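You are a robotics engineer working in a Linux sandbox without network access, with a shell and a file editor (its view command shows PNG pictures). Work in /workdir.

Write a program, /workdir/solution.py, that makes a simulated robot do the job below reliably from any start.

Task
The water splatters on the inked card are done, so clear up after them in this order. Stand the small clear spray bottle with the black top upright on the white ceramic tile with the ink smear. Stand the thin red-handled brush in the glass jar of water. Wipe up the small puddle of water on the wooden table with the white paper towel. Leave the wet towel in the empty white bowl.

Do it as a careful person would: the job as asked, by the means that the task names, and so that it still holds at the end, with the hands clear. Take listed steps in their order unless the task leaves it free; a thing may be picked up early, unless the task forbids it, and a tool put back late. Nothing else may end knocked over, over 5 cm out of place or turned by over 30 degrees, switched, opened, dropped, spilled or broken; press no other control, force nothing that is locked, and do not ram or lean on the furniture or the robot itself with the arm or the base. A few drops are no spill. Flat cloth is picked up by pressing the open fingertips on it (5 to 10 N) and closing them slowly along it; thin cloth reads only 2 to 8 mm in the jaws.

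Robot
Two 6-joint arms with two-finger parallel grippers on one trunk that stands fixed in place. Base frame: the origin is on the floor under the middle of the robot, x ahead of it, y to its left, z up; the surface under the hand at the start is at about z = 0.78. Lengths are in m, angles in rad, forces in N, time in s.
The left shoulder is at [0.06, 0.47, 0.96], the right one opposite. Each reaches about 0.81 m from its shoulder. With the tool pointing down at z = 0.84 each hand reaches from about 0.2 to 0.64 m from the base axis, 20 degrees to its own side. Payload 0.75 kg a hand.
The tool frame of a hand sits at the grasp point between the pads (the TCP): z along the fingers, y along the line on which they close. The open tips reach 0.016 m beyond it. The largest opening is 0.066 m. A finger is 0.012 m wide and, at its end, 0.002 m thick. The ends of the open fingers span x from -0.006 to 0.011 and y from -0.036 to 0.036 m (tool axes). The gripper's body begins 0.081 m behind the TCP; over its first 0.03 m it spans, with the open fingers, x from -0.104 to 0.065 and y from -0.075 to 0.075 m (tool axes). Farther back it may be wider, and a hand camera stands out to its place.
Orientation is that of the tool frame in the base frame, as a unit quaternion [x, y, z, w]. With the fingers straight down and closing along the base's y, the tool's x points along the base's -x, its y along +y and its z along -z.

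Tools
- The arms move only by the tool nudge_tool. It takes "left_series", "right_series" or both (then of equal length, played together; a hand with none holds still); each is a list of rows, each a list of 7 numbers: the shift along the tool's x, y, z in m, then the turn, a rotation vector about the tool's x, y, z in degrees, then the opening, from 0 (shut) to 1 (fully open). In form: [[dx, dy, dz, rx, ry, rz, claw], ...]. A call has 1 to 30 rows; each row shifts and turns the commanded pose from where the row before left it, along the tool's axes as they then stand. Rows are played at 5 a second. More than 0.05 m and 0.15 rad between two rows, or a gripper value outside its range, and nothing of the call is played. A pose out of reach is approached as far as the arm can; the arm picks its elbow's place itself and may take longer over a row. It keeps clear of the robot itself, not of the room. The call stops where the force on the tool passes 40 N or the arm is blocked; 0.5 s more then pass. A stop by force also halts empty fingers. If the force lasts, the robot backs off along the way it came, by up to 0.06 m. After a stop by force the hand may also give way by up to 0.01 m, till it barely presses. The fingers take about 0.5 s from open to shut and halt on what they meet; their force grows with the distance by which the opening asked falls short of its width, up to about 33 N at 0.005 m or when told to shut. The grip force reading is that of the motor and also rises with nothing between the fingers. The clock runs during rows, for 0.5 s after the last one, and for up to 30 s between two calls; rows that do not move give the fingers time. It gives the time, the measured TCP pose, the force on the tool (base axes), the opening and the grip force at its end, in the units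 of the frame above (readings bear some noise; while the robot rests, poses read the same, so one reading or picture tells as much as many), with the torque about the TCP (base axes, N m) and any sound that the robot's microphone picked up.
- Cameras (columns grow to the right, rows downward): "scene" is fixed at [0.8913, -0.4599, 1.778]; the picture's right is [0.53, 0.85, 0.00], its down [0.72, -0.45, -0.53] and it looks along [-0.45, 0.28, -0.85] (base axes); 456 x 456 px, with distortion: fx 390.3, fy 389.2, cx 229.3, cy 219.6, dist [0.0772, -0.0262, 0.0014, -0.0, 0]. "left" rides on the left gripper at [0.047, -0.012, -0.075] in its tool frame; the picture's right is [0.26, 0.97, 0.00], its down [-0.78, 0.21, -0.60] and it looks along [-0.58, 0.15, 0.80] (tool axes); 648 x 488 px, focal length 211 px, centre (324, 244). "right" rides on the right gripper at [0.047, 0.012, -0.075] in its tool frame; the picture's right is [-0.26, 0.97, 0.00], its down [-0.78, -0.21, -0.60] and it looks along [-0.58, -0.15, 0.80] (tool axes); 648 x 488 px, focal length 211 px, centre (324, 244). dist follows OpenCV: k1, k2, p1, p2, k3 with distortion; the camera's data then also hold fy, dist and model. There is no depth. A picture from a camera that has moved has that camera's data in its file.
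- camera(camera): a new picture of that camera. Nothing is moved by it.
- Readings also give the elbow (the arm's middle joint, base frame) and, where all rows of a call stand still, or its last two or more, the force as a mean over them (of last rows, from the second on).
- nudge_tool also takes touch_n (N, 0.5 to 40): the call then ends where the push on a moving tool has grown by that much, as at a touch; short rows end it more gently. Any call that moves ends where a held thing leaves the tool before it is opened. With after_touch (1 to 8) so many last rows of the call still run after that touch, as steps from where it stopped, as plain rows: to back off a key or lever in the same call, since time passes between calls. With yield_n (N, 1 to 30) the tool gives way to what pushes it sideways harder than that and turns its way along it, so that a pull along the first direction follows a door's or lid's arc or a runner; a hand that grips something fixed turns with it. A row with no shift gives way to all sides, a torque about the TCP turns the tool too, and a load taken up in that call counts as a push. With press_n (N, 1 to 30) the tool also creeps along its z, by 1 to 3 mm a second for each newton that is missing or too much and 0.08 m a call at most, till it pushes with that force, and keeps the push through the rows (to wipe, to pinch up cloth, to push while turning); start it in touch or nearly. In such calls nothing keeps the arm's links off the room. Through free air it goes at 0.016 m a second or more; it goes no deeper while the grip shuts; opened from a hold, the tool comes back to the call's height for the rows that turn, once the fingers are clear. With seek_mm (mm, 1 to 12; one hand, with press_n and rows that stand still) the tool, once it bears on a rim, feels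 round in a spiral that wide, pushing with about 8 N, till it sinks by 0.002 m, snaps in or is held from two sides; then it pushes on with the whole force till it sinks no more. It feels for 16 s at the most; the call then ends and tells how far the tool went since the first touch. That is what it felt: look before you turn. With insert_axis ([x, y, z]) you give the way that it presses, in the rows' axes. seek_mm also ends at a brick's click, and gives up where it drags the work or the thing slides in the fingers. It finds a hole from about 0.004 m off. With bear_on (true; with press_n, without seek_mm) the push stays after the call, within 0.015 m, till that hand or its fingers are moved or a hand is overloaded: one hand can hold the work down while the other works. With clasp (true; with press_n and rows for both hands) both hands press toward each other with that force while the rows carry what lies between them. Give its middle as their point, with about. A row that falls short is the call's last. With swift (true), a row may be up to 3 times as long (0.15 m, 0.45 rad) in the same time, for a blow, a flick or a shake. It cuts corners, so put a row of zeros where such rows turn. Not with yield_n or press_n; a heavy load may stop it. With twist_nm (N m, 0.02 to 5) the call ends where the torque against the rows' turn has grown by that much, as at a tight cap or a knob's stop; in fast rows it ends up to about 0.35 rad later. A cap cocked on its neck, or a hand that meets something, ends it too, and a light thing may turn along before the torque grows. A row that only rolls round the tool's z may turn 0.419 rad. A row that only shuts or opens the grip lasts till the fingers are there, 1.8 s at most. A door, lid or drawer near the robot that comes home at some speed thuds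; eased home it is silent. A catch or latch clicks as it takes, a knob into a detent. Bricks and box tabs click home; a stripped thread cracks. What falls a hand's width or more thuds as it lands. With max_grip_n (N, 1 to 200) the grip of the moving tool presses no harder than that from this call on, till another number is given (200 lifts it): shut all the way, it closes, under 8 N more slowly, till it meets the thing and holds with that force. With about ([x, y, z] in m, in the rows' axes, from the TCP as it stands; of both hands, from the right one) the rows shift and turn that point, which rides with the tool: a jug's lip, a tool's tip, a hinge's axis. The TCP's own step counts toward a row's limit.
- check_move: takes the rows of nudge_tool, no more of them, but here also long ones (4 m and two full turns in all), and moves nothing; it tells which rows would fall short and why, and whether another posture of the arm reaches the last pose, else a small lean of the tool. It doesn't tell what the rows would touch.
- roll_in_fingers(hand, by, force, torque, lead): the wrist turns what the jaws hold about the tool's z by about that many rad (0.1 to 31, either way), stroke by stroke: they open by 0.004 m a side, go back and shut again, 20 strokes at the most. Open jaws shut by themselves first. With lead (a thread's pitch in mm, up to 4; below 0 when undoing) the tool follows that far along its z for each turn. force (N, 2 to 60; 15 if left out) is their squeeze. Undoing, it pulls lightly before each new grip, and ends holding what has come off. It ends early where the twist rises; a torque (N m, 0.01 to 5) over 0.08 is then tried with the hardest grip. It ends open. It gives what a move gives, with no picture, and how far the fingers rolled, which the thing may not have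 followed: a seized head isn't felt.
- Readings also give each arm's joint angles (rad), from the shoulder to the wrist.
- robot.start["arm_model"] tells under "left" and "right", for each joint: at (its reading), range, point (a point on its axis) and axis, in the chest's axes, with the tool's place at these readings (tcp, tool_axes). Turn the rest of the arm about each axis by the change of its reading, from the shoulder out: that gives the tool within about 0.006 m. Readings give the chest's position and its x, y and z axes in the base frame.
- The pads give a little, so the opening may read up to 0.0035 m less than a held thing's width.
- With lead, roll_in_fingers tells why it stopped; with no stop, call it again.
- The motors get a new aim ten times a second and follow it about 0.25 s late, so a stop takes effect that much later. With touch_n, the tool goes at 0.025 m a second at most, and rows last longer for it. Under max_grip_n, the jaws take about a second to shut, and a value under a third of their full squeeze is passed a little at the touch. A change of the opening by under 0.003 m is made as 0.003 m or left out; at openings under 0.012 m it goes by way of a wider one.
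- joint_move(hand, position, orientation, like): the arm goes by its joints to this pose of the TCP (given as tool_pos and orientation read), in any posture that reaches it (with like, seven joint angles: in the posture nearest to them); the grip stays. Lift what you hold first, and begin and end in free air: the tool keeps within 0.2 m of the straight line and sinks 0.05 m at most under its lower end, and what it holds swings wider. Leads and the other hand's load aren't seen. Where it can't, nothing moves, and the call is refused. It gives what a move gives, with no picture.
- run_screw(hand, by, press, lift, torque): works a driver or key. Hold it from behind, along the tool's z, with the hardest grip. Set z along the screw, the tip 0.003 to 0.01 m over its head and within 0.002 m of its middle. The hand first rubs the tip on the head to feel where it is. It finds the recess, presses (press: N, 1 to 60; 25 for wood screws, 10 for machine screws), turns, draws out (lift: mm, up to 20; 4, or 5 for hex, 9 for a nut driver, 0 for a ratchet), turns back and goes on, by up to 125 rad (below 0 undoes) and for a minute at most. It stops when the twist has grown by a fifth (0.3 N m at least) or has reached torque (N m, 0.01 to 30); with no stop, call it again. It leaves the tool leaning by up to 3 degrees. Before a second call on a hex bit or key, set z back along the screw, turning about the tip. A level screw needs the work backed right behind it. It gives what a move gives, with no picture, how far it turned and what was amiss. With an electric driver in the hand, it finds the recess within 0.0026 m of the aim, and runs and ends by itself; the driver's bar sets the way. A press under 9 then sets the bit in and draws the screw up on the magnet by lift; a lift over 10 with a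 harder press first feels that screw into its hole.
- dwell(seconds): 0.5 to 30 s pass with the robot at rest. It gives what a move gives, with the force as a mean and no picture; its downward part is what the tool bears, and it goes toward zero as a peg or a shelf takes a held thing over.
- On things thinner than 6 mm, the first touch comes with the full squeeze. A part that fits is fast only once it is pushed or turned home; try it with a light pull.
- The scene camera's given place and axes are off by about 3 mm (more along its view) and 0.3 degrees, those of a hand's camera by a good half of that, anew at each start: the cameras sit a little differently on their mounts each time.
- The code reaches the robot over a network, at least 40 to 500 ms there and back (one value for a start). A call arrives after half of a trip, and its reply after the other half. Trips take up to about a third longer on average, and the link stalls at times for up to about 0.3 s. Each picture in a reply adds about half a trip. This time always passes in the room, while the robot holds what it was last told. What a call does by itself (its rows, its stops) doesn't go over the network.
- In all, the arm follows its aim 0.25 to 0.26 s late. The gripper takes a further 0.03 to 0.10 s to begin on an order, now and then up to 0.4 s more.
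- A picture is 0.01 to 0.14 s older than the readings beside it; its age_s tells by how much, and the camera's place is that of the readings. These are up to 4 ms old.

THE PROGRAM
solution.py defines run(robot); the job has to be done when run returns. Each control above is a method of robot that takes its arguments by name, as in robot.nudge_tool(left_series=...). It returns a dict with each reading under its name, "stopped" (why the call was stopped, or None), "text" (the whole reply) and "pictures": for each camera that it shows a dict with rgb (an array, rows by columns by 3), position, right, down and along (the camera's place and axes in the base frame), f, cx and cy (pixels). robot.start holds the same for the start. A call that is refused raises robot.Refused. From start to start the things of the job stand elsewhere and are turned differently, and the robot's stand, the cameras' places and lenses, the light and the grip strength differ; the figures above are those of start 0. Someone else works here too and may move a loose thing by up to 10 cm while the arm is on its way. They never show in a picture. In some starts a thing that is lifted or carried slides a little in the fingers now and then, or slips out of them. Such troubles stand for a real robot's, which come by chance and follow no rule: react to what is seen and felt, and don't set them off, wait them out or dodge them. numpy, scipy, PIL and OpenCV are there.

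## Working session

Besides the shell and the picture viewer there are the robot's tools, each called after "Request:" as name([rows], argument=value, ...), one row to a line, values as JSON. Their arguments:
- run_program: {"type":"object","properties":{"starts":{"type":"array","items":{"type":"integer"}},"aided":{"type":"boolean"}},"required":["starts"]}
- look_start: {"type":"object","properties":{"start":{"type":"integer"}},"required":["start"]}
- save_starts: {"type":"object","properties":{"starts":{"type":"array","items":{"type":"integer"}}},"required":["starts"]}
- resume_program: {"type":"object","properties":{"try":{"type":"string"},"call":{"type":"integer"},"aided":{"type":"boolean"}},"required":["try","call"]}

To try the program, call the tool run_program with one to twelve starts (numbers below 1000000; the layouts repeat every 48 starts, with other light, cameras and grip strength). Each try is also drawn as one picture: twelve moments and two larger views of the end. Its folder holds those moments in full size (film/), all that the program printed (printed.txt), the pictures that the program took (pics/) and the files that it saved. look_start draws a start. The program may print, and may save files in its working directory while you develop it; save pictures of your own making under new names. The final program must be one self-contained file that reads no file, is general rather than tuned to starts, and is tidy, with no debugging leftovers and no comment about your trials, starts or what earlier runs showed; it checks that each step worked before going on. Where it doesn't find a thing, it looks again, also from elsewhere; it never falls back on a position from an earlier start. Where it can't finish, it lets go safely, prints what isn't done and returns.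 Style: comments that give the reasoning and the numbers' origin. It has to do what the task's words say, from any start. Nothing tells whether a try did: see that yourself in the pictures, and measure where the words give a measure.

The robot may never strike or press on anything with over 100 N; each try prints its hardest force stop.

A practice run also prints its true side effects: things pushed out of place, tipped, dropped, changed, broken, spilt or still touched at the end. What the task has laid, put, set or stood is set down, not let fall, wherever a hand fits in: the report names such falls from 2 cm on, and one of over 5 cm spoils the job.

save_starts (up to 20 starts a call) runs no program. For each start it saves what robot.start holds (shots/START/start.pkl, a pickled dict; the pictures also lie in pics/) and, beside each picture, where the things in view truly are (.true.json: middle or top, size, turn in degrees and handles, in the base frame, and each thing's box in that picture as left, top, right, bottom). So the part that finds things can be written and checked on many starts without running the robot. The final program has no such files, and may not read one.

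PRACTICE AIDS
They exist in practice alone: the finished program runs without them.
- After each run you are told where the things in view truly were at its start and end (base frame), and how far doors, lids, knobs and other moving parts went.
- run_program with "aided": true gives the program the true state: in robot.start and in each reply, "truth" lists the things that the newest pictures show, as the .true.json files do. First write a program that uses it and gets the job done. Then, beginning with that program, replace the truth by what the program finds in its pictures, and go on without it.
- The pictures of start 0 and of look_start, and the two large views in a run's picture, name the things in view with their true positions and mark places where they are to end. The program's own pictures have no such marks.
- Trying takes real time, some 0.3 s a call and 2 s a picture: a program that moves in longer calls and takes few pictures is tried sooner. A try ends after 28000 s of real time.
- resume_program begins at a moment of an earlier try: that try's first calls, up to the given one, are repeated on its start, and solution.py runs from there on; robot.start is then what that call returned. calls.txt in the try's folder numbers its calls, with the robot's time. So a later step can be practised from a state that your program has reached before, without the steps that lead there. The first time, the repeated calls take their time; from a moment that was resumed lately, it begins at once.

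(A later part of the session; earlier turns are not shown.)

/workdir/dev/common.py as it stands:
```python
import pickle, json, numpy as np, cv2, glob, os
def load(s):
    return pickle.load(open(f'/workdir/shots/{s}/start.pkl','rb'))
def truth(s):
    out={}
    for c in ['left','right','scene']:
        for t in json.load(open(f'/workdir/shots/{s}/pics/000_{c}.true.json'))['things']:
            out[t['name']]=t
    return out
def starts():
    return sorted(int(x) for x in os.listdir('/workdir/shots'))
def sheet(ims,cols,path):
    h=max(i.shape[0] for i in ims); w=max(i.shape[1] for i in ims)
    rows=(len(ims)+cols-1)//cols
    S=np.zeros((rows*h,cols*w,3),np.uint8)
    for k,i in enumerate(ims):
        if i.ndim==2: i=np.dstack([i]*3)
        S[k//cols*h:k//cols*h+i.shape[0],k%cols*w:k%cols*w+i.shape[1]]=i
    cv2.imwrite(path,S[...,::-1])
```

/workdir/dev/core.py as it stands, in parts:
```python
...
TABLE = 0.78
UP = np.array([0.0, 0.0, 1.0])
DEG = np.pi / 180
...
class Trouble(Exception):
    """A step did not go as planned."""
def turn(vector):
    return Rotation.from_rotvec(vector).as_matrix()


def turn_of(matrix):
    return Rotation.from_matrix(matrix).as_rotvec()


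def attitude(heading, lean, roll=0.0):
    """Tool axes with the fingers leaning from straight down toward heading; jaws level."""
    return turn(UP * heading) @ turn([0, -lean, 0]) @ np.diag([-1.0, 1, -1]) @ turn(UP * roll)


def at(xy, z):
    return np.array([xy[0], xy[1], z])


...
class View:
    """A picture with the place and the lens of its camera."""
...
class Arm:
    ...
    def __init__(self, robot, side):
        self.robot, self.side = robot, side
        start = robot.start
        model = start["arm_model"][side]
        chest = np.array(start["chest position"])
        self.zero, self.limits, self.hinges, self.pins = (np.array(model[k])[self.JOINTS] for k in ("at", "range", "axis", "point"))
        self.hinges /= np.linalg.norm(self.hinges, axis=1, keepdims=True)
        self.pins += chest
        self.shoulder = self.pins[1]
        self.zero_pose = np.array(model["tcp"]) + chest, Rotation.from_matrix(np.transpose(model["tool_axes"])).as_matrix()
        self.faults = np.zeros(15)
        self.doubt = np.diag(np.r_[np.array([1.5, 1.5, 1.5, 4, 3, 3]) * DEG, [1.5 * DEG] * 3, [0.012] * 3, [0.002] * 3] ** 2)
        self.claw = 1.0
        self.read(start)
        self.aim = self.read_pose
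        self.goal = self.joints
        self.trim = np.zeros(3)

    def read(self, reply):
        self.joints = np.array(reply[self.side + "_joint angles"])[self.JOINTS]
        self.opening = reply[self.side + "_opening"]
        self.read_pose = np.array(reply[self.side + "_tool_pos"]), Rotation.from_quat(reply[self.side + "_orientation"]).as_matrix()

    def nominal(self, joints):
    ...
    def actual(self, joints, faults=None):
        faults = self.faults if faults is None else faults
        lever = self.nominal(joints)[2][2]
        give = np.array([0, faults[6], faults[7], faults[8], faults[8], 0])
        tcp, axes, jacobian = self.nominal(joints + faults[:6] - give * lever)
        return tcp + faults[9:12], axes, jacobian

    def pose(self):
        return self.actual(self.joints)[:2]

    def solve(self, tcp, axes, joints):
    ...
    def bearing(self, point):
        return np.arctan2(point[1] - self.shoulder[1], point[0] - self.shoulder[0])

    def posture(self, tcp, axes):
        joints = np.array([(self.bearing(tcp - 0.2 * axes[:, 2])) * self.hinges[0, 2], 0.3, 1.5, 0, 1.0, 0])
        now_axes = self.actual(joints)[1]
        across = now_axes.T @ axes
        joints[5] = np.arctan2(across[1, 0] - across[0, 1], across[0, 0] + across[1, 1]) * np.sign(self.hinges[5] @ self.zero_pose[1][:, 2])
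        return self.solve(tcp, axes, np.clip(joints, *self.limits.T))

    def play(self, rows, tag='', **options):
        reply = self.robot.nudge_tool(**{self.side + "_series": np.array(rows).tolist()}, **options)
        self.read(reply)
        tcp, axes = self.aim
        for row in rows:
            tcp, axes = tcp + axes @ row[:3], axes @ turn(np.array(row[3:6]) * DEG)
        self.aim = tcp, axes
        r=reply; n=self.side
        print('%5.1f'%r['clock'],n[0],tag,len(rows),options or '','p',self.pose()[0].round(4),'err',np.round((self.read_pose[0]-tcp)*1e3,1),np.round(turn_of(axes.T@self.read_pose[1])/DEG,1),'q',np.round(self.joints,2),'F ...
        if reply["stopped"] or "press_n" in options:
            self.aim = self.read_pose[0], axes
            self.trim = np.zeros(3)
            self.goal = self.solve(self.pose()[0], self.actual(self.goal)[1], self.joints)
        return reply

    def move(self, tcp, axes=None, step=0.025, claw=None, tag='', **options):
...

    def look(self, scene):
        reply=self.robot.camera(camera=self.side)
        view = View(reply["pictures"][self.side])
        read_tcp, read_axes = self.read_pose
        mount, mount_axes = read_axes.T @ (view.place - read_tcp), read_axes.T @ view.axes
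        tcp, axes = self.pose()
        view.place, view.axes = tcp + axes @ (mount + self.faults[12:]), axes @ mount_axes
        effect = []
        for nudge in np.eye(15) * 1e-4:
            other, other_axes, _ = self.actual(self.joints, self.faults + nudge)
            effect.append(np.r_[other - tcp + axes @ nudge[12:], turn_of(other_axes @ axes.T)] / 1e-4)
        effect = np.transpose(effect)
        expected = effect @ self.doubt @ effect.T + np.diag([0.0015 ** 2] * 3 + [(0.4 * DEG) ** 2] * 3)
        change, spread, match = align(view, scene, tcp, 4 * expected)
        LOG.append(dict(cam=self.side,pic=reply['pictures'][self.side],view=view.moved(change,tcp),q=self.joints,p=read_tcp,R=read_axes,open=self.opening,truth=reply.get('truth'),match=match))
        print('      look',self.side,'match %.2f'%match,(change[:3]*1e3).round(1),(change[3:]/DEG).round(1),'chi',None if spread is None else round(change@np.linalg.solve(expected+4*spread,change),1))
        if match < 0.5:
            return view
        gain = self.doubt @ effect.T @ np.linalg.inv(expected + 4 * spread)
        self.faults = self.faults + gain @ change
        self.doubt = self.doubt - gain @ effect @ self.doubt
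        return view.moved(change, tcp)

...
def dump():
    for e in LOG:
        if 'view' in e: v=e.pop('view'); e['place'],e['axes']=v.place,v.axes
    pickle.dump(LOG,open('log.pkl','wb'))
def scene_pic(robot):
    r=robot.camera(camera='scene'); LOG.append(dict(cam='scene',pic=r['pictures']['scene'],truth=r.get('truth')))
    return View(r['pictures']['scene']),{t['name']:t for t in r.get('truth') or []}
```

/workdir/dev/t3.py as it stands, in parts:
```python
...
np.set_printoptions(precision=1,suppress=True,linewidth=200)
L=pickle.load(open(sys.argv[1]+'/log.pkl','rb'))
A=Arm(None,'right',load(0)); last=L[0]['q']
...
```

```bash
cd /workdir/dev; head -26 ../runs/006_start1/printed.txt | cut -c1-260; cat > show.py <<'E'
import sys; from common import *
L=pickle.load(open(glob.glob('/workdir/runs/%03d_*'%int(sys.argv[1]))[0]+'/log.pkl','rb'))
print([(i,e['cam'][0]) for i,e in enumerate(L)])
idx=[int(a) for a in sys.argv[2:]] or range(len(L))
sc=1 if len(idx)<=6 else 0.72 if len(idx)<=16 else 0.5
ims=[]
for i in idx:
    im=cv2.resize(L[i]['pic']['rgb'],None,fx=sc,fy=sc,interpolation=cv2.INTER_AREA); cv2.putText(im,str(i),(5,20),0,.7,(255,255,0),2); ims.append(im)
sheet(ims,3 if sc==1 else 4 if sc>.6 else 6,'/workdir/dev/a.png')
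E
python3 show.py 6 4 5 6 7 8 9 10 11 12 13 14 15 16 18 19 20
```

```text
      look left match 0.65 [-7.3 -1.8  1. ] [-0.9  0.3 -1.3] chi 0.3
  5.3 r  20  p [ 0.2467 -0.5988  1.0974] err [-3.4  0.8 -2.4] [-1.3  0.  -0.3] q [-0.62 -0.43  1.87  0.02  1.7  -0.03] F [-7.  6. -9.] o 0.0661 0.0  
lean 31.049876179022935
  8.4 l  12  p [0.5334 0.1519 0.9657] err [-4.4 -0.1  0.8] [ 0.5  0.6 -0.1] q [ 0.58  0.62  0.99 -0.    1.27  0.01] F [-18.  10.  -4.] o 0.0661 0.1  
      look left match 0.88 [-1.6  2.3 -4.5] [ 0.2 -0.1  0. ] chi 0.9
 11.1 l  7  p [0.6173 0.0966 0.8441] err [-2.6  1.1 -0.3] [ 0.2  0.9 -0.1] q [ 0.58  0.98  0.78 -0.    0.86  0.01] F [-23.  15.   3.] o 0.0661 0.1  
 11.9 l settle 1  p [0.6216 0.0937 0.8435] err [-1.  -1.5  0.2] [ 0.2  0.3 -0. ] q [ 0.58  1.01  0.74 -0.    0.87  0.01] F [-27.  17.   0.] o 0.0661 0.0  
 12.7 l settle 1  p [0.6209 0.0956 0.8404] err [-0.7 -2.5 -3.6] [ 0.3  0.6 -0.1] q [ 0.58  1.01  0.74 -0.    0.87  0.01] F [14. -8.  2.] o 0.0661 0.0  
 13.6 l settle 1  p [0.62   0.0962 0.8385] err [-0.6 -2.3 -9.5] [ 0.3  1.  -0.1] q [ 0.58  1.01  0.75 -0.    0.87  0.01] F [ 14. -10.   1.] o 0.0661 0.1  
 14.4 l settle 1  p [0.6194 0.0966 0.8388] err [ -1.3  -0.9 -15.8] [ 0.2  1.2 -0.2] q [ 0.58  1.    0.75 -0.    0.87  0.01] F [ 18. -12.  -3.] o 0.0661 0.0  
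      look left match 0.90 [ 0.5 -0.3 -0.4] [-0.1 -0.4 -0. ] chi 0.8
 16.7 l  6  p [0.6212 0.0967 0.8239] err [ 0.2 -1.7  5.6] [ 0.3 -0.2 -0.1] q [0.58 1.01 0.8  0.   0.79 0.  ] F [ 3. -1.  6.] o 0.0661 0.0  
 19.3 l hold 10 {'press_n': 6, 'insert_axis': [0.5157840468455495, 0.0, 0.8567186335195636]} p [0.6223 0.0961 0.7988] err [  1.4  -2.7 -19.9] [ 0.2 -0.8 -0.1] q [0.58 1.05 0.81 0.   0.73 0.  ] F [ 3. -3.  6.] o 0.0661 0.1  
      look left match 0.88 [-0.2 -0.9  0.2] [-0.3 -0.5 -0.2] chi 1.7
 29.0 l  17 {'press_n': 6, 'insert_axis': [0.5157840468455495, 0.0, 0.8567186335195636]} p [0.6257 0.0945 0.7986] err [ 4.1 -0.2 -0.3] [ 0.1 -1.9 -0.1] q [ 0.58  1.05  0.81 -0.    0.71  0.  ] F [-2.  2. 10.] o 0.0023 5.5  
      look left match 0.47 [-1.9 -4.5  2.6] [2.  1.9 1.5] chi 43.8
 31.0 l  5  p [0.6126 0.1024 0.7997] err [ -8.    6.  -43.7] [0.1 1.9 0. ] q [ 0.58  1.02  0.84 -0.    0.78  0.01] F [ 25. -16.  -7.] o 0.002 4.1  
 33.2 l  7  p [0.5756 0.1268 0.925 ] err [ -3.5   2.8 -39.3] [0.1 1.5 0. ] q [ 0.58  0.67  1.09 -0.    0.88  0.01] F [ 21. -14.  -1.] o 0.002 4.5  
{'name': 'paper towel', 'centre': [0.575, 0.126, 0.91], 'corners': [[0.647, 0.181, 0.884], [0.484, 0.19, 0.9], [0.499, 0.069, 0.887], [0.661, 0.054, 0.894]], 'top_z': 0.938, 'own_corners': [[0.484, 0.19, 0.9], [0.499, 0.069, 0.887], [0.661, 0.054, 0.894], [0.6
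      look left match 0.67 [-1.1 -2.3  0.9] [0.7 0.1 0.2] chi 3.5
 36.0 l  8  p [0.3965 0.1831 0.9218] err [ -3.6   3.  -27.8] [-0.   0.8  0. ] q [ 0.7   0.38  1.51 -0.01  1.28  0.01] F [ 14. -11.  -3.] o 0.002 4.6  
{'name': 'paper towel', 'centre': [0.39, 0.188, 0.91], 'corners': [[0.455, 0.245, 0.873], [0.314, 0.254, 0.954], [0.303, 0.142, 0.908], [0.451, 0.121, 0.84]], 'top_z': 0.968, 'own_corners': [[0.314, 0.254, 0.954], [0.303, 0.142, 0.908], [0.451, 0.121, 0.84], [
      look left match 0.56 [3.  2.6 0.9] [-0.1  0.6 -0.1] chi 4.6
 39.0 l  9  p [0.3975 0.1818 0.8084] err [ -3.3   1.8 -11.7] [-0.  -0.6 -0. ] q [ 0.7   0.54  1.66 -0.01  0.94  0.01] F [ 3. -2.  5.] o 0.002 4.3  
 41.6 l hold 10 {'press_n': 4} p [0.3967 0.1812 0.7954] err [ -3.2   1.  -24.2] [ 0.  -0.9 -0.2] q [ 0.7   0.56  1.67 -0.01  0.9   0.02] F [ 2. -1.  9.] o 0.002 5.2  
{'name': 'paper towel', 'centre': [0.391, 0.187, 0.796], 'corners': [[0.46, 0.244, 0.788], [0.314, 0.257, 0.831], [0.302, 0.145, 0.783], [0.472, 0.114, 0.788]], 'top_z': 0.841, 'own_corners': [[0.314, 0.257, 0.831], [0.302, 0.145, 0.783], [0.472, 0.114, 0.788]
[(0, 'l'), (1, 's'), (2, 'l'), (3, 'l'), (4, 'l'), (5, 'l'), (6, 's'), (7, 's'), (8, 'l'), (9, 's'), (10, 'l'), (11, 's'), (12, 'l'), (13, 's'), (14, 's'), (15, 'l'), (16, 's'), (17, 'l'), (18, 's'), (19, 'l'), (20, 'l')]
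```

View /workdir/dev/a.png

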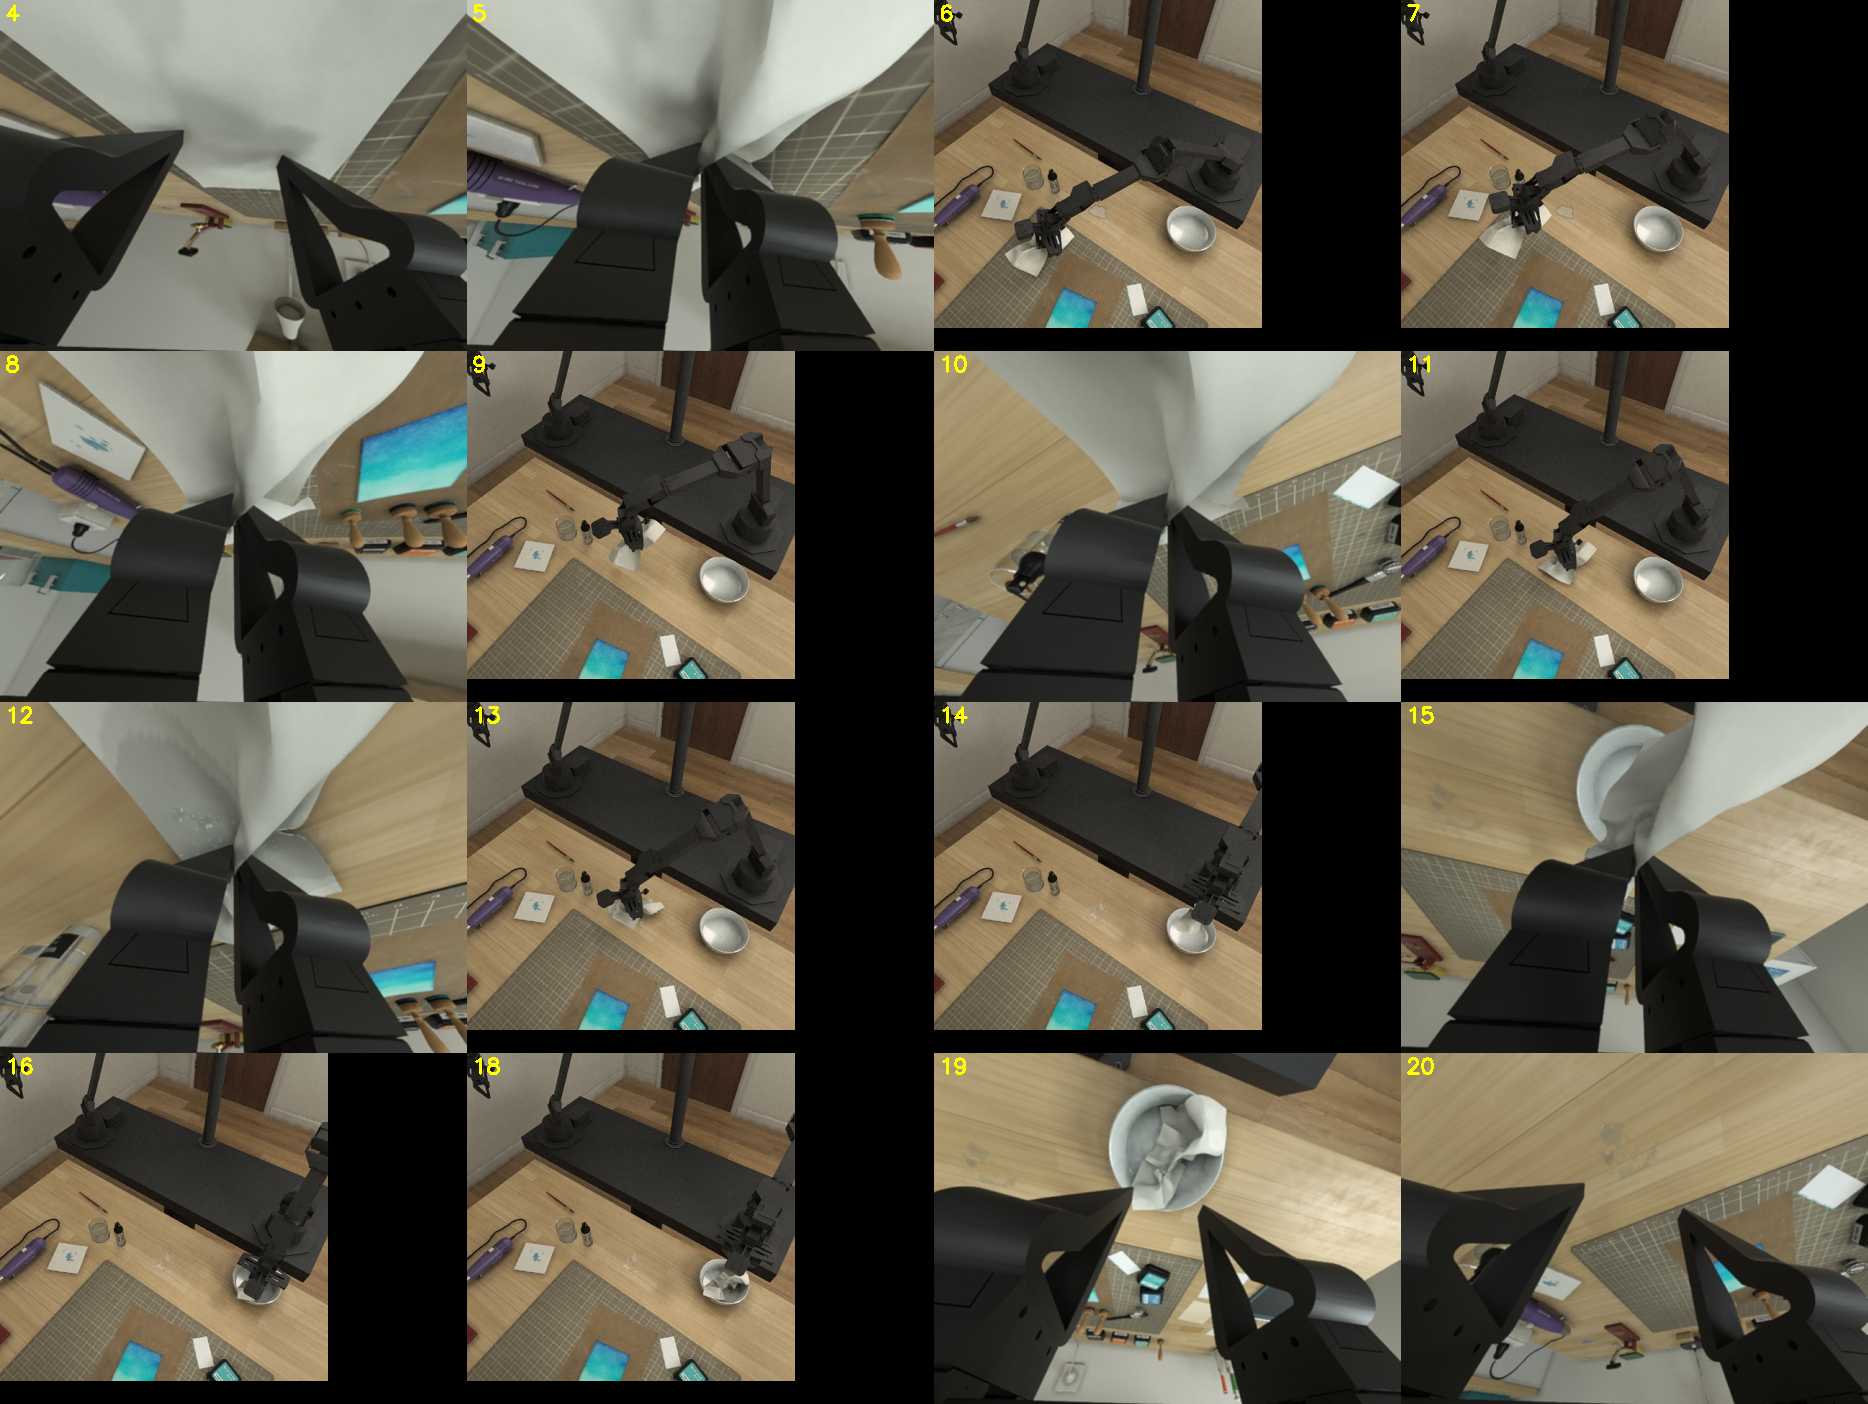

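```bash
cd /workdir/dev; python3 show.py 6 12 17 20 19 >/dev/null; cat > e2.py <<'E'
def run(robot):
    R=Arm(robot,'right'); L=Arm(robot,'left'); out=[]
    L.move(np.array([0.25,0.6,1.1]),attitude(0.6,0)); R.move(np.array([0.25,-0.6,1.1]),attitude(-0.6,0))
    for A in (R,L):
      for r,z,lean in [(0.22,1.02,0),(0.35,1.0,0),(0.48,1.0,0),(0.58,1.0,30),(0.68,1.0,50)]:
        az=0.2 if A is R else -0.2
        A.move(at(A.shoulder[:2]+r*np.array([np.cos(az),np.sin(az)]),z),attitude(az,lean*DEG)); q0=A.goal.copy()
        for sg in ([1,-1,1,1,1,1],[-1,1,-1,-1,-1,-1],[1,-1,-2.5,1,1,1],[-1,.7,-1,-1,-1,-1]):
            q=q0+np.array(sg)*3*DEG; before=A.goal
            A.move(*A.actual(q)[:2],step=0.02)
            out.append((A.side,r,A.goal-before,A.joints-A.goal,A.nominal(A.goal)[2][2],A.goal))
    pickle.dump(out,open('fr.pkl','wb'))
    print(' '*3000)
E
cat core.py e2.py > ../solution.py
```

```text
(no output)
```

View /workdir/dev/a.png

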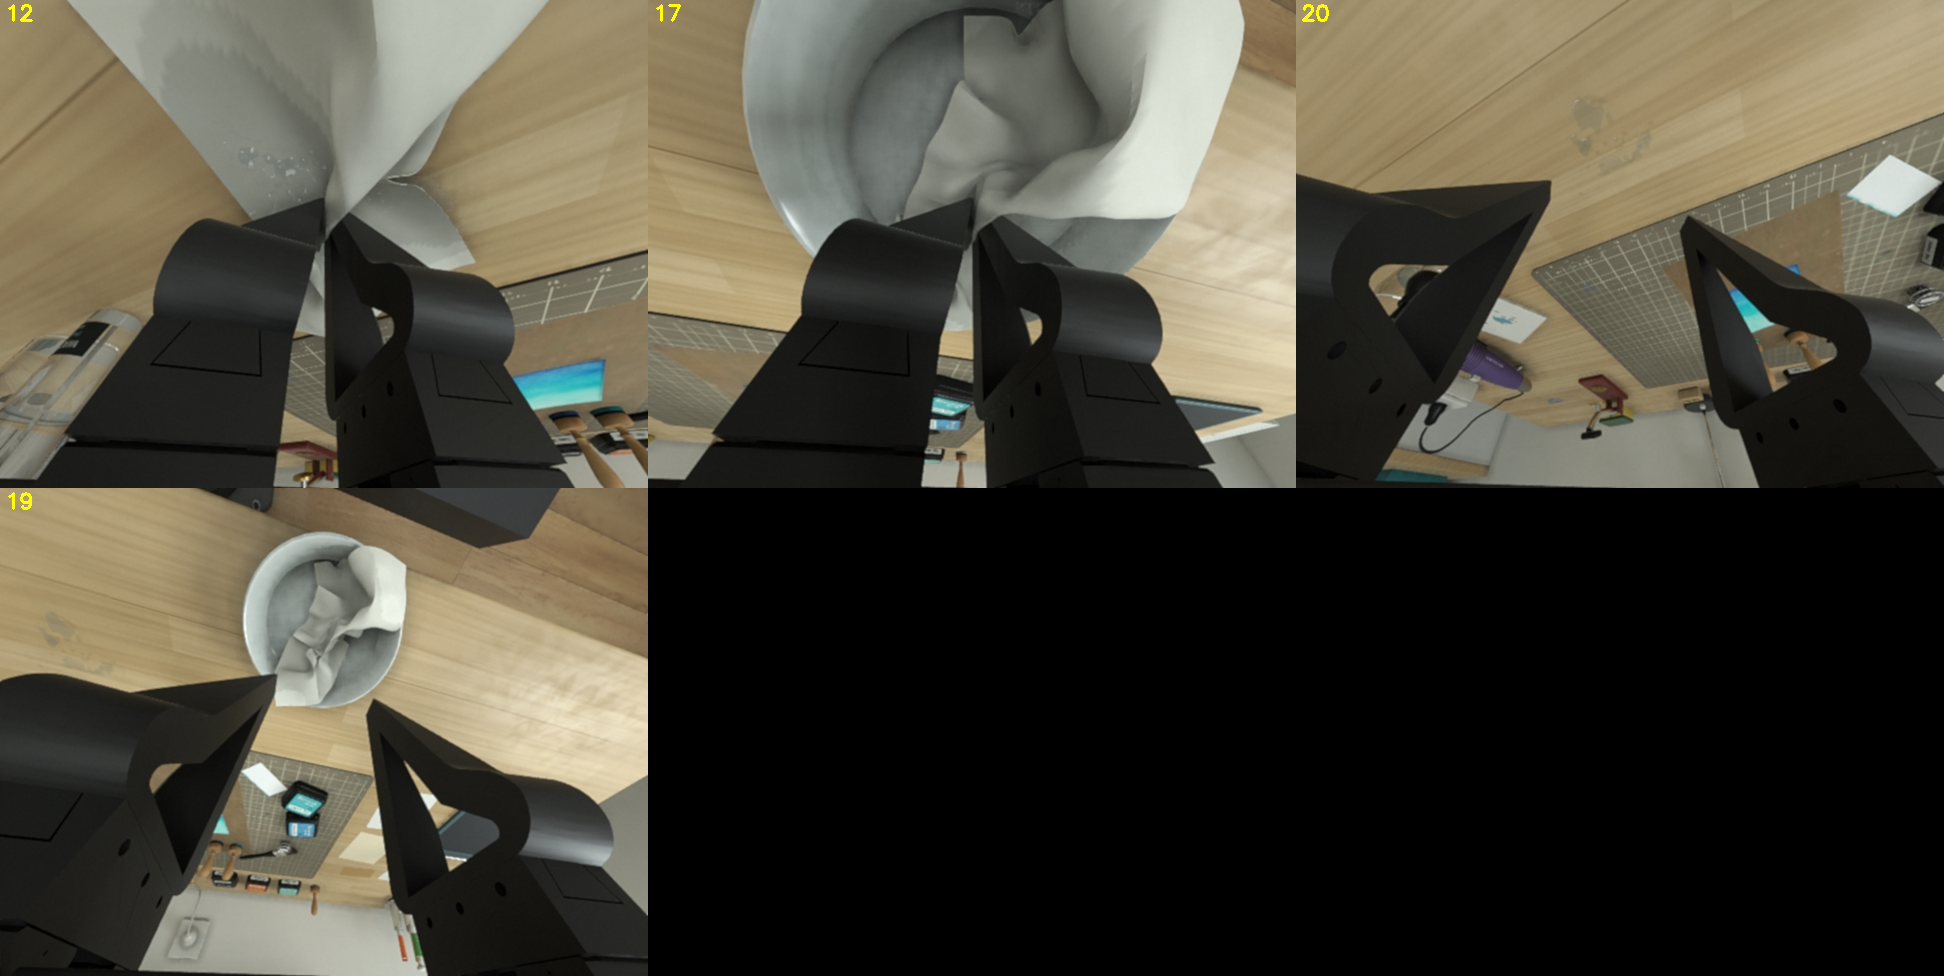

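Request:
run_program(starts=[1,2], aided=true)

```text
start 1: the program ran to its end; ended at 88 s after 52 calls; force stops 0; side effects: none; picture: runs/007_start1/film.png
truly, at the start (base frame, m): mister bottle middle [0.42, 0.0, 0.831], turned -90.0 degrees; palette tile middle [0.576, -0.116, 0.783], turned -155.0 degrees; round brush middle [0.336, -0.222, 0.784], turned 85.0 degrees; water jar middle [0.439, -0.084, 0.823], turned -16.0 degrees; paper towel middle [0.62, 0.096, 0.784], its own corners [[0.525, 0.174, 0.785], [0.512, 0.037, 0.784], [0.716, 0.017, 0.785], [0.729, 0.154, 0.787]], 100% lying open; water dish middle [0.289, 0.473, 0.803], turned -162.0 degrees; spray button middle [0.42, 0.0, 0.904], slid to -0.0 (shut 0.0, open 0.006); spray top middle [0.42, 0.0, 0.843], turned -90.0 degrees; heat tool switch middle [0.65, -0.23, 0.834], slid to 0.0 (shut 0.0, open 0.012); heat tool middle [0.687, -0.23, 0.805], turned -90.0 degrees
truly, at the end (base frame, m): mister bottle middle [0.42, 0.0, 0.831], turned -90.0 degrees; palette tile middle [0.576, -0.116, 0.783], turned -155.0 degrees; round brush middle [0.336, -0.222, 0.784], turned 85.0 degrees; water jar middle [0.439, -0.084, 0.823], turned -16.0 degrees; paper towel middle [0.62, 0.096, 0.784], its own corners [[0.525, 0.174, 0.785], [0.512, 0.037, 0.784], [0.716, 0.017, 0.785], [0.729, 0.154, 0.787]], 100% lying open; water dish middle [0.289, 0.473, 0.803], turned -162.0 degrees; heat tool cord middle [0.722, -0.348, 0.807]; blue blending tool middle [0.834, 0.347, 0.821], turned -90.0 degrees; teal blending tool middle [0.835, 0.395, 0.821], turned -90.0 degrees; heat tool switch middle [0.65, -0.23, 0.834], slid to 0.0 (shut 0.0, open 0.012); grid mat middle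 [0.742, 0.315, 0.781], turned -90.0 degrees; inked card middle [0.721, 0.309, 0.784], its own corners [[0.641, 0.346, 0.785], [0.664, 0.241, 0.786], [0.801, 0.271, 0.786], [0.778, 0.377, 0.785]], 100% lying open; craft sheet middle [0.721, 0.306, 0.783], its own corners [[0.541, 0.385, 0.783], [0.574, 0.175, 0.784], [0.901, 0.226, 0.783], [0.868, 0.437, 0.783]], 100% lying open; mint blending tool middle [0.841, 0.271, 0.821], turned -90.0 degrees; heat tool middle [0.687, -0.23, 0.805], turned -90.0 degrees; flat brush middle [0.849, 0.477, 0.787], turned -57.0 degrees
truly, parts that move: spray button slides from 0 (shut) to 6 (open) mm: -0 at the start, -0 to -0 on the way, -0 at the end; heat tool switch slides from 0 (shut) to 12 (open) mm: 0 at the start, 0 to 0 on the way, 0 at the end; embossing press lever turns from -18 (shut) to 0 (open) degrees: -18 at the start, -18 to -18 on the way, -18 at the end

start 2: the program ran to its end; ended at 96 s after 52 calls; force stops 0; side effects: none; picture: runs/007_start2/film.png
truly, at the start (base frame, m): mister bottle middle [0.42, -0.05, 0.831], turned -90.0 degrees; palette tile middle [0.576, -0.13, 0.783], turned -6.0 degrees; round brush middle [0.316, -0.395, 0.784], turned 17.0 degrees; water jar middle [0.319, -0.139, 0.823], turned -92.0 degrees; paper towel middle [0.62, 0.046, 0.784], its own corners [[0.525, 0.124, 0.785], [0.512, -0.013, 0.784], [0.716, -0.033, 0.785], [0.729, 0.104, 0.787]], 100% lying open; water dish middle [0.312, 0.418, 0.803], turned 65.0 degrees; spray button middle [0.42, -0.05, 0.904], slid to -0.0 (shut 0.0, open 0.006); spray top middle [0.42, -0.05, 0.843], turned -90.0 degrees; heat tool switch middle [0.65, -0.28, 0.834], slid to 0.0 (shut 0.0,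 open 0.012); card offcut middle [0.566, 0.387, 0.783], its own corners [[0.579, 0.431, 0.783], [0.522, 0.375, 0.783], [0.554, 0.343, 0.783], [0.61, 0.4, 0.783]], 100% lying open; heat tool middle [0.687, -0.28, 0.805], turned -90.0 degrees
truly, at the end (base frame, m): mister bottle middle [0.42, -0.05, 0.831], turned -90.0 degrees; palette tile middle [0.576, -0.13, 0.783], turned -6.0 degrees; round brush middle [0.316, -0.395, 0.784], turned 17.0 degrees; water jar middle [0.319, -0.139, 0.823], turned -92.0 degrees; paper towel middle [0.62, 0.046, 0.784], its own corners [[0.525, 0.124, 0.785], [0.512, -0.013, 0.784], [0.716, -0.033, 0.785], [0.729, 0.104, 0.787]], 100% lying open; water dish middle [0.312, 0.418, 0.803], turned 65.0 degrees; heat tool cord middle [0.722, -0.398, 0.807]; heat tool switch middle [0.65, -0.28, 0.834], slid to 0.0 (shut 0.0, open 0.012); teal blending tool middle [0.835, 0.345, 0.821], turned -90.0 degrees; pot lid middle [0.776, 0.461, 0.8], turned -90.0 degrees; blue blending tool middle [0.834, 0.297, 0.821], turned -90.0 degrees; heat tool middle [0.687, -0.28, 0.805], turned -90.0 degrees; ink pad lid middle [0.676, 0.483, 0.8], turned 10.0 degrees; flat brush middle [0.849, 0.427, 0.787], turned -57.0 degrees; ink pad middle [0.676, 0.483, 0.792], turned 10.0 degrees; grid mat middle [0.742, 0.265, 0.781], turned -90.0 degrees
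truly, parts that move: spray button slides from 0 (shut) to 6 (open) mm: -0 at the start, -0 to -0 on the way, -0 at the end; heat tool switch slides from 0 (shut) to 12 (open) mm: 0 at the start, 0 to 0 on the way, 0 at the end; embossing press lever turns from -18 (shut) to 0 (open) degrees: -18 at the start, -18 to -18 on the way, -18 at the end
```

```bash
cd /workdir/dev; python3 -c "
from common import *
np.set_printoptions(precision=1,suppress=True,linewidth=200,sign=' ')
a,b=[pickle.load(open(f'../runs/007_start{s}/fr.pkl','rb')) for s in (1,2)]
for i in range(20):
    print(a[i][1],'lev %.2f %.2f'%tuple(a[i][4][1:3]),np.degrees(a[i][2][:3]).round(),*[np.degrees(x[3]) for x in (a[i],a[i+20],b[i],b[i+20])])
"
```

```text
0.22 lev -0.19 -0.29 [ 3. -3.  3.] [-0.6  0.5 -0.1  0.3 -0.7 -0.7] [-0.9  0.8 -0.2  0.2 -0.6 -0.9] [-0.9  0.7 -0.4  0.4 -0.7 -0.8] [-0.8  0.3  0.   0.4 -0.7 -0.9]
0.22 lev -0.25 -0.31 [-6.  6. -6.] [-0.8 -0.7  0.4  1.3  0.3 -0.8] [-0.2 -0.6  0.4  0.9  0.5 -0.3] [-0.4 -0.6  0.9  1.  -0.2 -0.6] [-0.3 -1.   1.3  1.2 -0.4 -0.1]
0.22 lev -0.23 -0.33 [ 6. -6. -4.] [-1.2  0.5  0.5  0.5 -0.3 -1.2] [-1.   0.4  0.8  0.3 -0.3 -1.1] [-1.3  0.6  0.8  0.8 -0.4 -1.3] [-1.2 -0.1  1.4  0.5 -0.5 -1.3]
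0.22 lev -0.24 -0.31 [-6.  5.  4.] [-0.4 -0.9 -0.5  1.   0.4 -0.6] [-0.4 -0.8  0.1  0.8  0.2 -0.2] [-0.7 -0.5 -0.1  1.1 -0.4 -0.7] [-1.1 -1.   0.   1.2  0.2 -1. ]
0.35 lev -0.32 -0.28 [ 3. -3.  3.] [-0.5  1.1 -0.4  0.3 -0.4 -0.8] [-0.7  1.1 -0.1  0.3 -0.6 -0.9] [-0.5  1.1 -0.3  0.2 -0.5 -0.4] [-0.7  1.4 -0.5  0.4 -0.3 -0.9]
0.35 lev -0.38 -0.30 [-6.  6. -6.] [-0.  -0.9  0.8  1.2  0.2 -0.3] [ 0.  -0.5  0.8  0.8  0.  -0.1] [-0.  -0.6  0.8  0.7 -0.  -0.3] [ 0.  -0.6  0.7  1.1  0.1 -0.3]
0.35 lev -0.37 -0.33 [ 6. -6. -5.] [-0.7  0.9  0.8  0.5 -0.4 -0.5] [-0.5  1.5  0.8  0.2 -0.6 -0.4] [-0.9  1.3  0.8  0.6 -0.7 -0.8] [-0.3  0.7  1.2  0.5 -0.5 -0.4]
0.35 lev -0.38 -0.31 [-6.  5.  5.] [-0.  -0.9 -0.4  0.9  0.3 -0.4] [-0.3 -0.5 -0.1  1.1 -0.1 -0.6] [-0.1 -0.6 -0.6  1.1  0.4 -0.7] [-0.2 -0.7  0.   1.2 -0.  -0.6]
0.48 lev -0.46 -0.29 [ 3. -3.  3.] [-0.5  1.7 -0.1  0.5 -0.7 -0.4] [-0.4  2.  -0.5  0.2 -0.3 -0.4] [-0.4  2.  -0.3  0.3 -0.5 -0.7] [-0.1  1.4  0.2  0.4 -0.5 -0.3]
0.48 lev -0.50 -0.31 [-6.  6. -6.] [-0.3 -0.5  0.2  1.1  0.5 -0.3] [-0.4  0.4 -0.6  1.   0.7 -0.5] [ 0.  -0.6  0.8  0.9  0.4 -0.2] [ 0.  -0.6  1.1  0.8 -0.1  0.1]
0.48 lev -0.49 -0.32 [ 6. -6. -5.] [-0.7  1.9  0.4  0.5 -0.2 -0.5] [-0.5  2.1  0.2  0.5 -0.3 -0.6] [-0.5  1.8  0.5  0.4 -0.1 -0.5] [-0.3  1.2  1.6  0.3 -0.6 -0.4]
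0.48 lev -0.50 -0.31 [-6.  5.  5.] [-0.  -0.4 -0.5  1.   0.3 -0.2] [-0.2 -0.3 -0.4  0.8  0.4 -0.3] [ 0.   0.  -1.2  1.   0.6 -0.2] [-0.  -0.2 -0.8  0.9  0.6 -0.2]
0.58 lev -0.56 -0.39 [ 3. -3.  3.] [-0.4  1.9 -0.4  0.4 -0.4 -0.4] [-0.7  1.9 -0.   0.8 -0.5 -0.8] [-0.4  2.  -0.4  0.4 -0.4 -0.4] [-0.4  1.5  0.1  0.4 -0.  -0.4]
0.58 lev -0.60 -0.41 [-6.  6. -6.] [-0.2 -0.4  0.3  1.4  0.3 -0.7] [-0.2 -0.1  0.1  1.   0.7 -0.4] [-0.1 -0.2  0.2  1.1  0.5 -0.6] [-0.  -0.6  1.   1.2  0.3 -0.2]
0.58 lev -0.59 -0.42 [ 6. -6. -5.] [-0.9  2.2  0.3  1.1 -0.1 -1.1] [-0.8  2.3  0.3  1.   0.  -1. ] [-0.5  2.1  0.4  0.8 -0.2 -0.8] [-0.5  1.8  1.2  0.5 -0.4 -0.4]
0.58 lev -0.60 -0.41 [-6.  5.  5.] [-0.  -0.3 -0.9  1.2  0.8 -0.3] [ 0.   0.1 -0.9  0.7  0.6  0.1] [-0.1 -0.5 -0.1  1.1  0.1 -0.7] [ 0.  -0.5 -0.1  1.   0.2 -0.2]
0.68 lev -0.66 -0.44 [ 3. -3.  3.] [-0.4  2.5 -0.6  0.8 -0.  -0.4] [-0.3  2.6 -1.3  0.3  0.6 -0.3] [-0.2  2.6 -0.7  0.5  0.2 -0.4] [-0.4  2.3 -0.9  0.6  0.1 -0.6]
0.68 lev -0.70 -0.46 [-6.  6. -6.] [-0.  -0.5  0.5  1.2  0.6 -0.3] [-0.3 -0.1  0.4  1.5  0.9 -0.9] [ 0.  -0.1  0.4  1.3  0.6 -0.3] [-0.2 -0.6  1.5  1.5  0.  -0.6]
0.68 lev -0.69 -0.47 [ 6. -6. -4.] [-0.5  2.1  0.7  0.7 -0.  -0.3] [-0.7  2.7  0.   1.1  0.3 -1.1] [-0.4  2.6 -0.2  0.8  0.7 -0.4] [-0.5  2.3  0.9  0.7 -0.5 -0.3]
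0.68 lev -0.70 -0.46 [-6.  5.  4.] [-0.2  0.1 -1.1  1.6  0.7 -0.7] [-0.   0.1 -0.7  1.3  0.8 -0.5] [-0.  -0.4 -0.3  1.8  0.4 -1. ] [-0.2 -0.4  0.   1.2  0.2 -0.3]
```

```bash
cd /workdir/dev; python3 - <<'E'
s=open('core.py').read()
a=s.index("    def play(self"); b=s.index("    def look(self")
s=s[:a]+'''    def command(self, joints):
        lever = abs(self.nominal(joints)[2][2, 1])
        friction = np.array([0.25, 0.5 + 1.3 * lever, 0.5, 0.3, 0.35, 0.2])
        sag = np.array([0, 2.4 * lever - 0.5, 0, 0, 0, 0])
        return self.nominal(joints + (self.drag * friction - sag) * DEG)[:2]

    def play(self, rows, tag='', want=None, **options):
        reply = self.robot.nudge_tool(**{self.side + "_series": np.array(rows).tolist()}, **options)
        self.read(reply)
        r=reply; n=self.side; tcp,axes=want or self.pose()
        print('%5.1f'%r['clock'],n[0],tag,len(rows),{k:v for k,v in options.items() if k!='insert_axis'} or '','p',self.pose()[0].round(4),'err',np.round((self.pose()[0]-tcp)*1e3,1),np.round(turn_of(axes.T@self.pose()[1])/DEG,1),'q',np.round(self.joints,2),'F',np.round(r.get(n+'_mean force',r[n+'_force']),0),'o',self.opening,r[n+'_gripper_force'],r['stopped'] or '', [l for l in r['text'].split('\\n') if not l.startswith(('left','right','chest','clock','stopped'))] or '')
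        return reply

    def move(self, tcp, axes=None, step=0.025, claw=None, tag='', **options):
        here, here_axes = self.pose()
        axes = here_axes if axes is None else axes
        begin, end = self.joints, self.posture(tcp, axes)
        if end is None:
            raise Trouble("out of reach")
        self.claw = self.claw if claw is None else claw
        count = int(max(np.linalg.norm(tcp - here) / step, np.abs(end - begin).max() / 0.1, np.linalg.norm(turn_of(here_axes.T @ axes)) / 0.09)) + 1
        rows, before, (last, last_axes) = [], begin, self.command(begin)
        for part in np.arange(1, count + 1) / count:
            between = begin + part * (end - begin)
            joints = self.solve(here + part * (tcp - here), self.actual(between)[1], between)
            joints = between if joints is None else joints
            self.drag = np.clip(self.drag + (joints - before) / (0.2 * DEG), -1, 1)
            point, point_axes = self.command(joints)
            rows.append(np.r_[last_axes.T @ (point - last), turn_of(last_axes.T @ point_axes) / DEG, self.claw])
            before, last, last_axes = joints, point, point_axes
        for first in range(0, count, 30):
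            reply = self.play(rows[first:first + 30], tag, (tcp,axes), **options)
            if reply["stopped"]:
                break
        return reply

    def hold(self, rows=1, claw=None, tag='hold', **options):
        self.claw = self.claw if claw is None else claw
        return self.play([np.r_[np.zeros(6), self.claw]] * rows, tag, **options)

    def settle(self, tcp, axes, within=0.002, tries=3):
        for _ in range(tries):
            if np.linalg.norm(tcp - self.pose()[0]) < within:
                break
            self.move(tcp, axes, tag='settle')

'''+s[b:]
s=s.replace('''        self.aim = self.read_pose
        self.goal = self.joints
        self.trim = np.zeros(3)
''','''        self.drag = np.array([0, 0.3, 0, 0, 0, 0])
''')
open('core.py','w').write(s)
E
cat > e3.py <<'E'
def run(robot):
    try: main(robot)
    finally: dump(); print(' '*3000)
def pinch(L,c,A,sc):
    L.move(c+UP*0.16,A,claw=1)
    L.move(c+UP*0.06,A); L.look(sc); L.settle(c+UP*0.06,A)
    L.move(c+UP*0.022,A,step=0.006)
    down=(A.T@-UP).tolist()
    L.hold(8,press_n=6,insert_axis=down)
    L.play([np.r_[np.zeros(6),x] for x in np.linspace(1,0,10)]+[np.zeros(7)],press_n=6,insert_axis=down); L.claw=0
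    L.move(c+UP*0.06,A,step=0.01)
def tw(robot):
    sc,T=scene_pic(robot); t=T.get('paper towel'); print('TOWEL',t and [t[k] for k in ('centre','own_corners','top_z','lies_open')]); return sc,T
def main(robot):
    R=Arm(robot,'right'); L=Arm(robot,'left')
    sc=View(robot.start['pictures']['scene']); L.look(sc); R.look(sc)
    L.move(np.array([0.25,0.6,1.1]),attitude(0.6,0))
    sc,T=scene_pic(robot); b=np.array(T['water dish']['centre'])
    c=np.array(T['paper towel']['centre']); y0=c[1]-0.096; pud=np.array([0.40,y0+0.18,TABLE])
    az=R.bearing(c); r=np.linalg.norm((c-R.shoulder)[:2]); lean=np.arcsin(np.clip((r-0.56)/0.2,0,1)); print('lean',lean/DEG)
    A=attitude(az,lean)
    pinch(R,c,A,sc)
    R.move(pud+UP*0.12,A); R.move(pud+UP*0.025,A,step=0.01); R.hold(3,claw=1); R.move(pud+UP*0.2,A)
    spy=pud+np.array([-0.03,-0.25,0.2]); R.move(spy,attitude(1.4,0.1)); R.look(sc)
    sc,T=tw(robot)
    c=at(T['paper towel']['centre'],TABLE); B=attitude(-95*DEG,0)
    pinch(L,c,B,sc); L.move(c+UP*0.16,B); tw(robot); R.look(sc); L.look(sc)
    for k in range(3):
        L.move(pud+UP*0.022,B,step=0.012); L.hold(5,press_n=3)
        pts=[np.zeros(2)]+[0.04*min(1,a/6)*np.array([np.cos(a),np.sin(a)]) for a in np.arange(0,4*np.pi,0.5)]+[np.zeros(2)]
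        L.play([np.r_[b_-a,0,0,0,0,0] for a,b_ in zip(pts,pts[1:])],press_n=3); R.look(sc)
        L.move(pud+UP*0.17,B); tw(robot); R.look(sc)
    B=attitude(L.bearing(b),0)
    L.move(at(b,0.96),B); tw(robot); L.look(sc)
    L.move(at(b,0.815),B,step=0.012)
    L.hold(3,claw=0.4)
    L.move(at(b,0.96),B); tw(robot); L.look(sc)
    L.move(pud+UP*0.15,attitude(L.bearing(pud),0),claw=1); L.look(sc)
E
cat core.py e3.py > ../solution.py
```

```text
(no output)
```

Request:
run_program(starts=[0], aided=true)

```text
start 0: the program crashed; ended at 32 s after 18 calls; force stops 0; side effects: paper towel is still touched; paper towel was laid on the spill, not wiped over it; picture: runs/008_start0/film.png
truly, at the start (base frame, m): mister bottle middle [0.42, -0.2, 0.831], turned -90.0 degrees; palette tile middle [0.718, -0.301, 0.783], turned 151.0 degrees; round brush middle [0.313, -0.357, 0.784], turned 97.0 degrees; water jar middle [0.426, -0.385, 0.823], turned -146.0 degrees; paper towel middle [0.62, -0.104, 0.784], its own corners [[0.525, -0.026, 0.785], [0.512, -0.163, 0.784], [0.716, -0.183, 0.785], [0.729, -0.046, 0.787]], 100% lying open; water dish middle [0.317, 0.305, 0.803], turned -84.0 degrees; spray button middle [0.42, -0.2, 0.904], slid to -0.0 (shut 0.0, open 0.006); spray top middle [0.42, -0.2, 0.843], turned -90.0 degrees; heat tool switch middle [0.65, -0.43, 0.834], slid to 0.0 (shut 0.0, open 0.012); card offcut middle [0.566, 0.237, 0.783], its own corners [[0.578, 0.281, 0.783], [0.522, 0.225, 0.783], [0.554, 0.193, 0.783], [0.61, 0.25, 0.783]], 100% lying open
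truly, at the end (base frame, m): mister bottle middle [0.42, -0.2, 0.831], turned -90.0 degrees; palette tile middle [0.718, -0.301, 0.783], turned 151.0 degrees; round brush middle [0.313, -0.357, 0.784], turned 97.0 degrees; water jar middle [0.426, -0.385, 0.823], turned -146.0 degrees; paper towel middle [0.407, -0.026, 0.788], its own corners [[0.319, 0.028, 0.782], [0.341, -0.107, 0.78], [0.482, -0.081, 0.787], [0.495, 0.036, 0.793]], 72% lying open; water dish middle [0.317, 0.305, 0.803], turned -84.0 degrees; spray top middle [0.42, -0.2, 0.843], turned -90.0 degrees; spray button middle [0.42, -0.2, 0.904], slid to -0.0 (shut 0.0, open 0.006); card offcut middle [0.566, 0.237, 0.783], its own corners [[0.578, 0.281, 0.783], [0.522, 0.225, 0.783], [0.554, 0.193, 0.783], [0.61, 0.25, 0.783]], 100% lying open; craft sheet middle [0.721, 0.106, 0.783], its own corners [[0.541, 0.185, 0.783], [0.574, -0.025, 0.784], [0.901, 0.026, 0.783], [0.868, 0.237, 0.783]], 100% lying open; inked card middle [0.721, 0.109, 0.784], its own corners [[0.641, 0.146, 0.785], [0.664, 0.041, 0.786], [0.801, 0.071, 0.786], [0.778, 0.177, 0.785]], 100% lying open; grid mat middle [0.742, 0.115, 0.781], turned -90.0 degrees; ink pad lid middle [0.59, 0.318, 0.8], turned 73.0 degrees; ink pad middle [0.59, 0.318, 0.792], turned 73.0 degrees
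truly, parts that move: spray button slides from 0 (shut) to 6 (open) mm: -0 at the start, -0 to -0 on the way, -0 at the end; heat tool switch slides from 0 (shut) to 12 (open) mm: 0 at the start, 0 to 0 on the way, 0 at the end; embossing press lever turns from -18 (shut) to 0 (open) degrees: -18 at the start, -18 to -18 on the way, -18 at the end
                                                                                                                                                                                                                                                                                                                                                                                                                                                                                                                                                                                                                                                                                                                                                                                                                                                                                                                                                                                                                                                                                                                                                                                                                                                                                                                                                                                                                                                                               
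Traceback (most recent call last):
  File "solution.py", line 276, in run
    try: main(robot)
         ~~~~^^^^^^^
  File "solution.py", line 297, in main
    R.move(pud+UP*0.12,A); R.move(pud+UP*0.025,A,step=0.01); R.hold(3,claw=1); R.move(pud+UP*0.2,A)
                                                                               ~~~~~~^^^^^^^^^^^^^^
  File "solution.py", line 227, in move
    reply = self.play(rows[first:first + 30], tag, (tcp,axes), **options)
  File "solution.py", line 203, in play
    reply = self.robot.nudge_tool(**{self.side + "_series": np.array(rows).tolist()}, **options)
Refused: row 1 steps farther than a row can; nothing moved
```

```bash
cd /workdir/dev; python3 - <<'E'
s=open('core.py').read()
s=s.replace('''            rows.append(np.r_[last_axes.T @ (point - last), turn_of(last_axes.T @ point_axes) / DEG, self.claw])
''','''            shift, spin = point - last, turn_of(last_axes.T @ point_axes)
            parts = int(max(np.linalg.norm(shift) / 0.045, np.linalg.norm(spin) / 0.14)) + 1
            rows += [np.r_[(last_axes @ turn(spin * i / parts)).T @ shift / parts, spin / parts / DEG, self.claw] for i in range(parts)]
''')
open('core.py','w').write(s)
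s=open('e3.py').read()
a=s.index("    R.move(pud+UP*0.12,A)"); b=s.index("    B=attitude(L.bearing(b),0)")
s=s[:a]+'''    L.move(pud+np.array([-0.03,0.22,0.2]),attitude(-1.4,0.1)); L.look(sc)
    def wipe(R,L,A):
        s=pud+np.array([-0.03,-0.1,0])
        R.move(s+UP*0.15,A); R.move(s+UP*0.022,A,step=0.012); down=(A.T@-UP).tolist(); R.hold(4,press_n=3,insert_axis=down)
        way=[s-pud]+[np.array([x,y,0]) for x,y in [(-0.025,0.05),(0,0.05),(0,-0.05),(0.025,-0.05),(0.025,0.05),(0,0),(-0.03,-0.1)]]
        rows=[]
        for a,b in zip(way,way[1:]):
            n=int(np.linalg.norm(b-a)/0.024)+1; rows+=[np.r_[A.T@(b-a)/n,0,0,0,0]]*n
        R.play(rows,press_n=3,insert_axis=down); L.look(sc)
        R.move(s+UP*0.15,A); tw(robot); L.look(sc)
    R.move(c+UP*0.17,A)
    A=attitude(R.bearing(pud),25*DEG)
    for k in range(3): wipe(R,L,A)
    R.move(pud+UP*0.12,A); R.move(pud+UP*0.025,A,step=0.01); R.hold(3,claw=0.5); R.move(pud+UP*0.2,A)
    spy=pud+np.array([-0.03,-0.25,0.2]); R.move(spy,attitude(1.4,0.1),claw=1); R.look(sc)
    sc,T=tw(robot)
    c=at(T['paper towel']['centre'],TABLE); B=attitude(-70*DEG,20*DEG)
    pinch(L,c,B,sc); L.move(c+UP*0.16,B); tw(robot); R.look(sc); L.look(sc)
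'''+s[b:]
s=s.replace("attitude(L.bearing(pud),0),claw=1)","attitude(L.bearing(pud),0.3),claw=1)").replace("L.move(pud+UP*0.15,att","L.move(pud+UP*0.15+[-0.05,0.07,0],att")
open('e3.py','w').write(s)
E
cat core.py e3.py > ../solution.py
```

```text
(no output)
```

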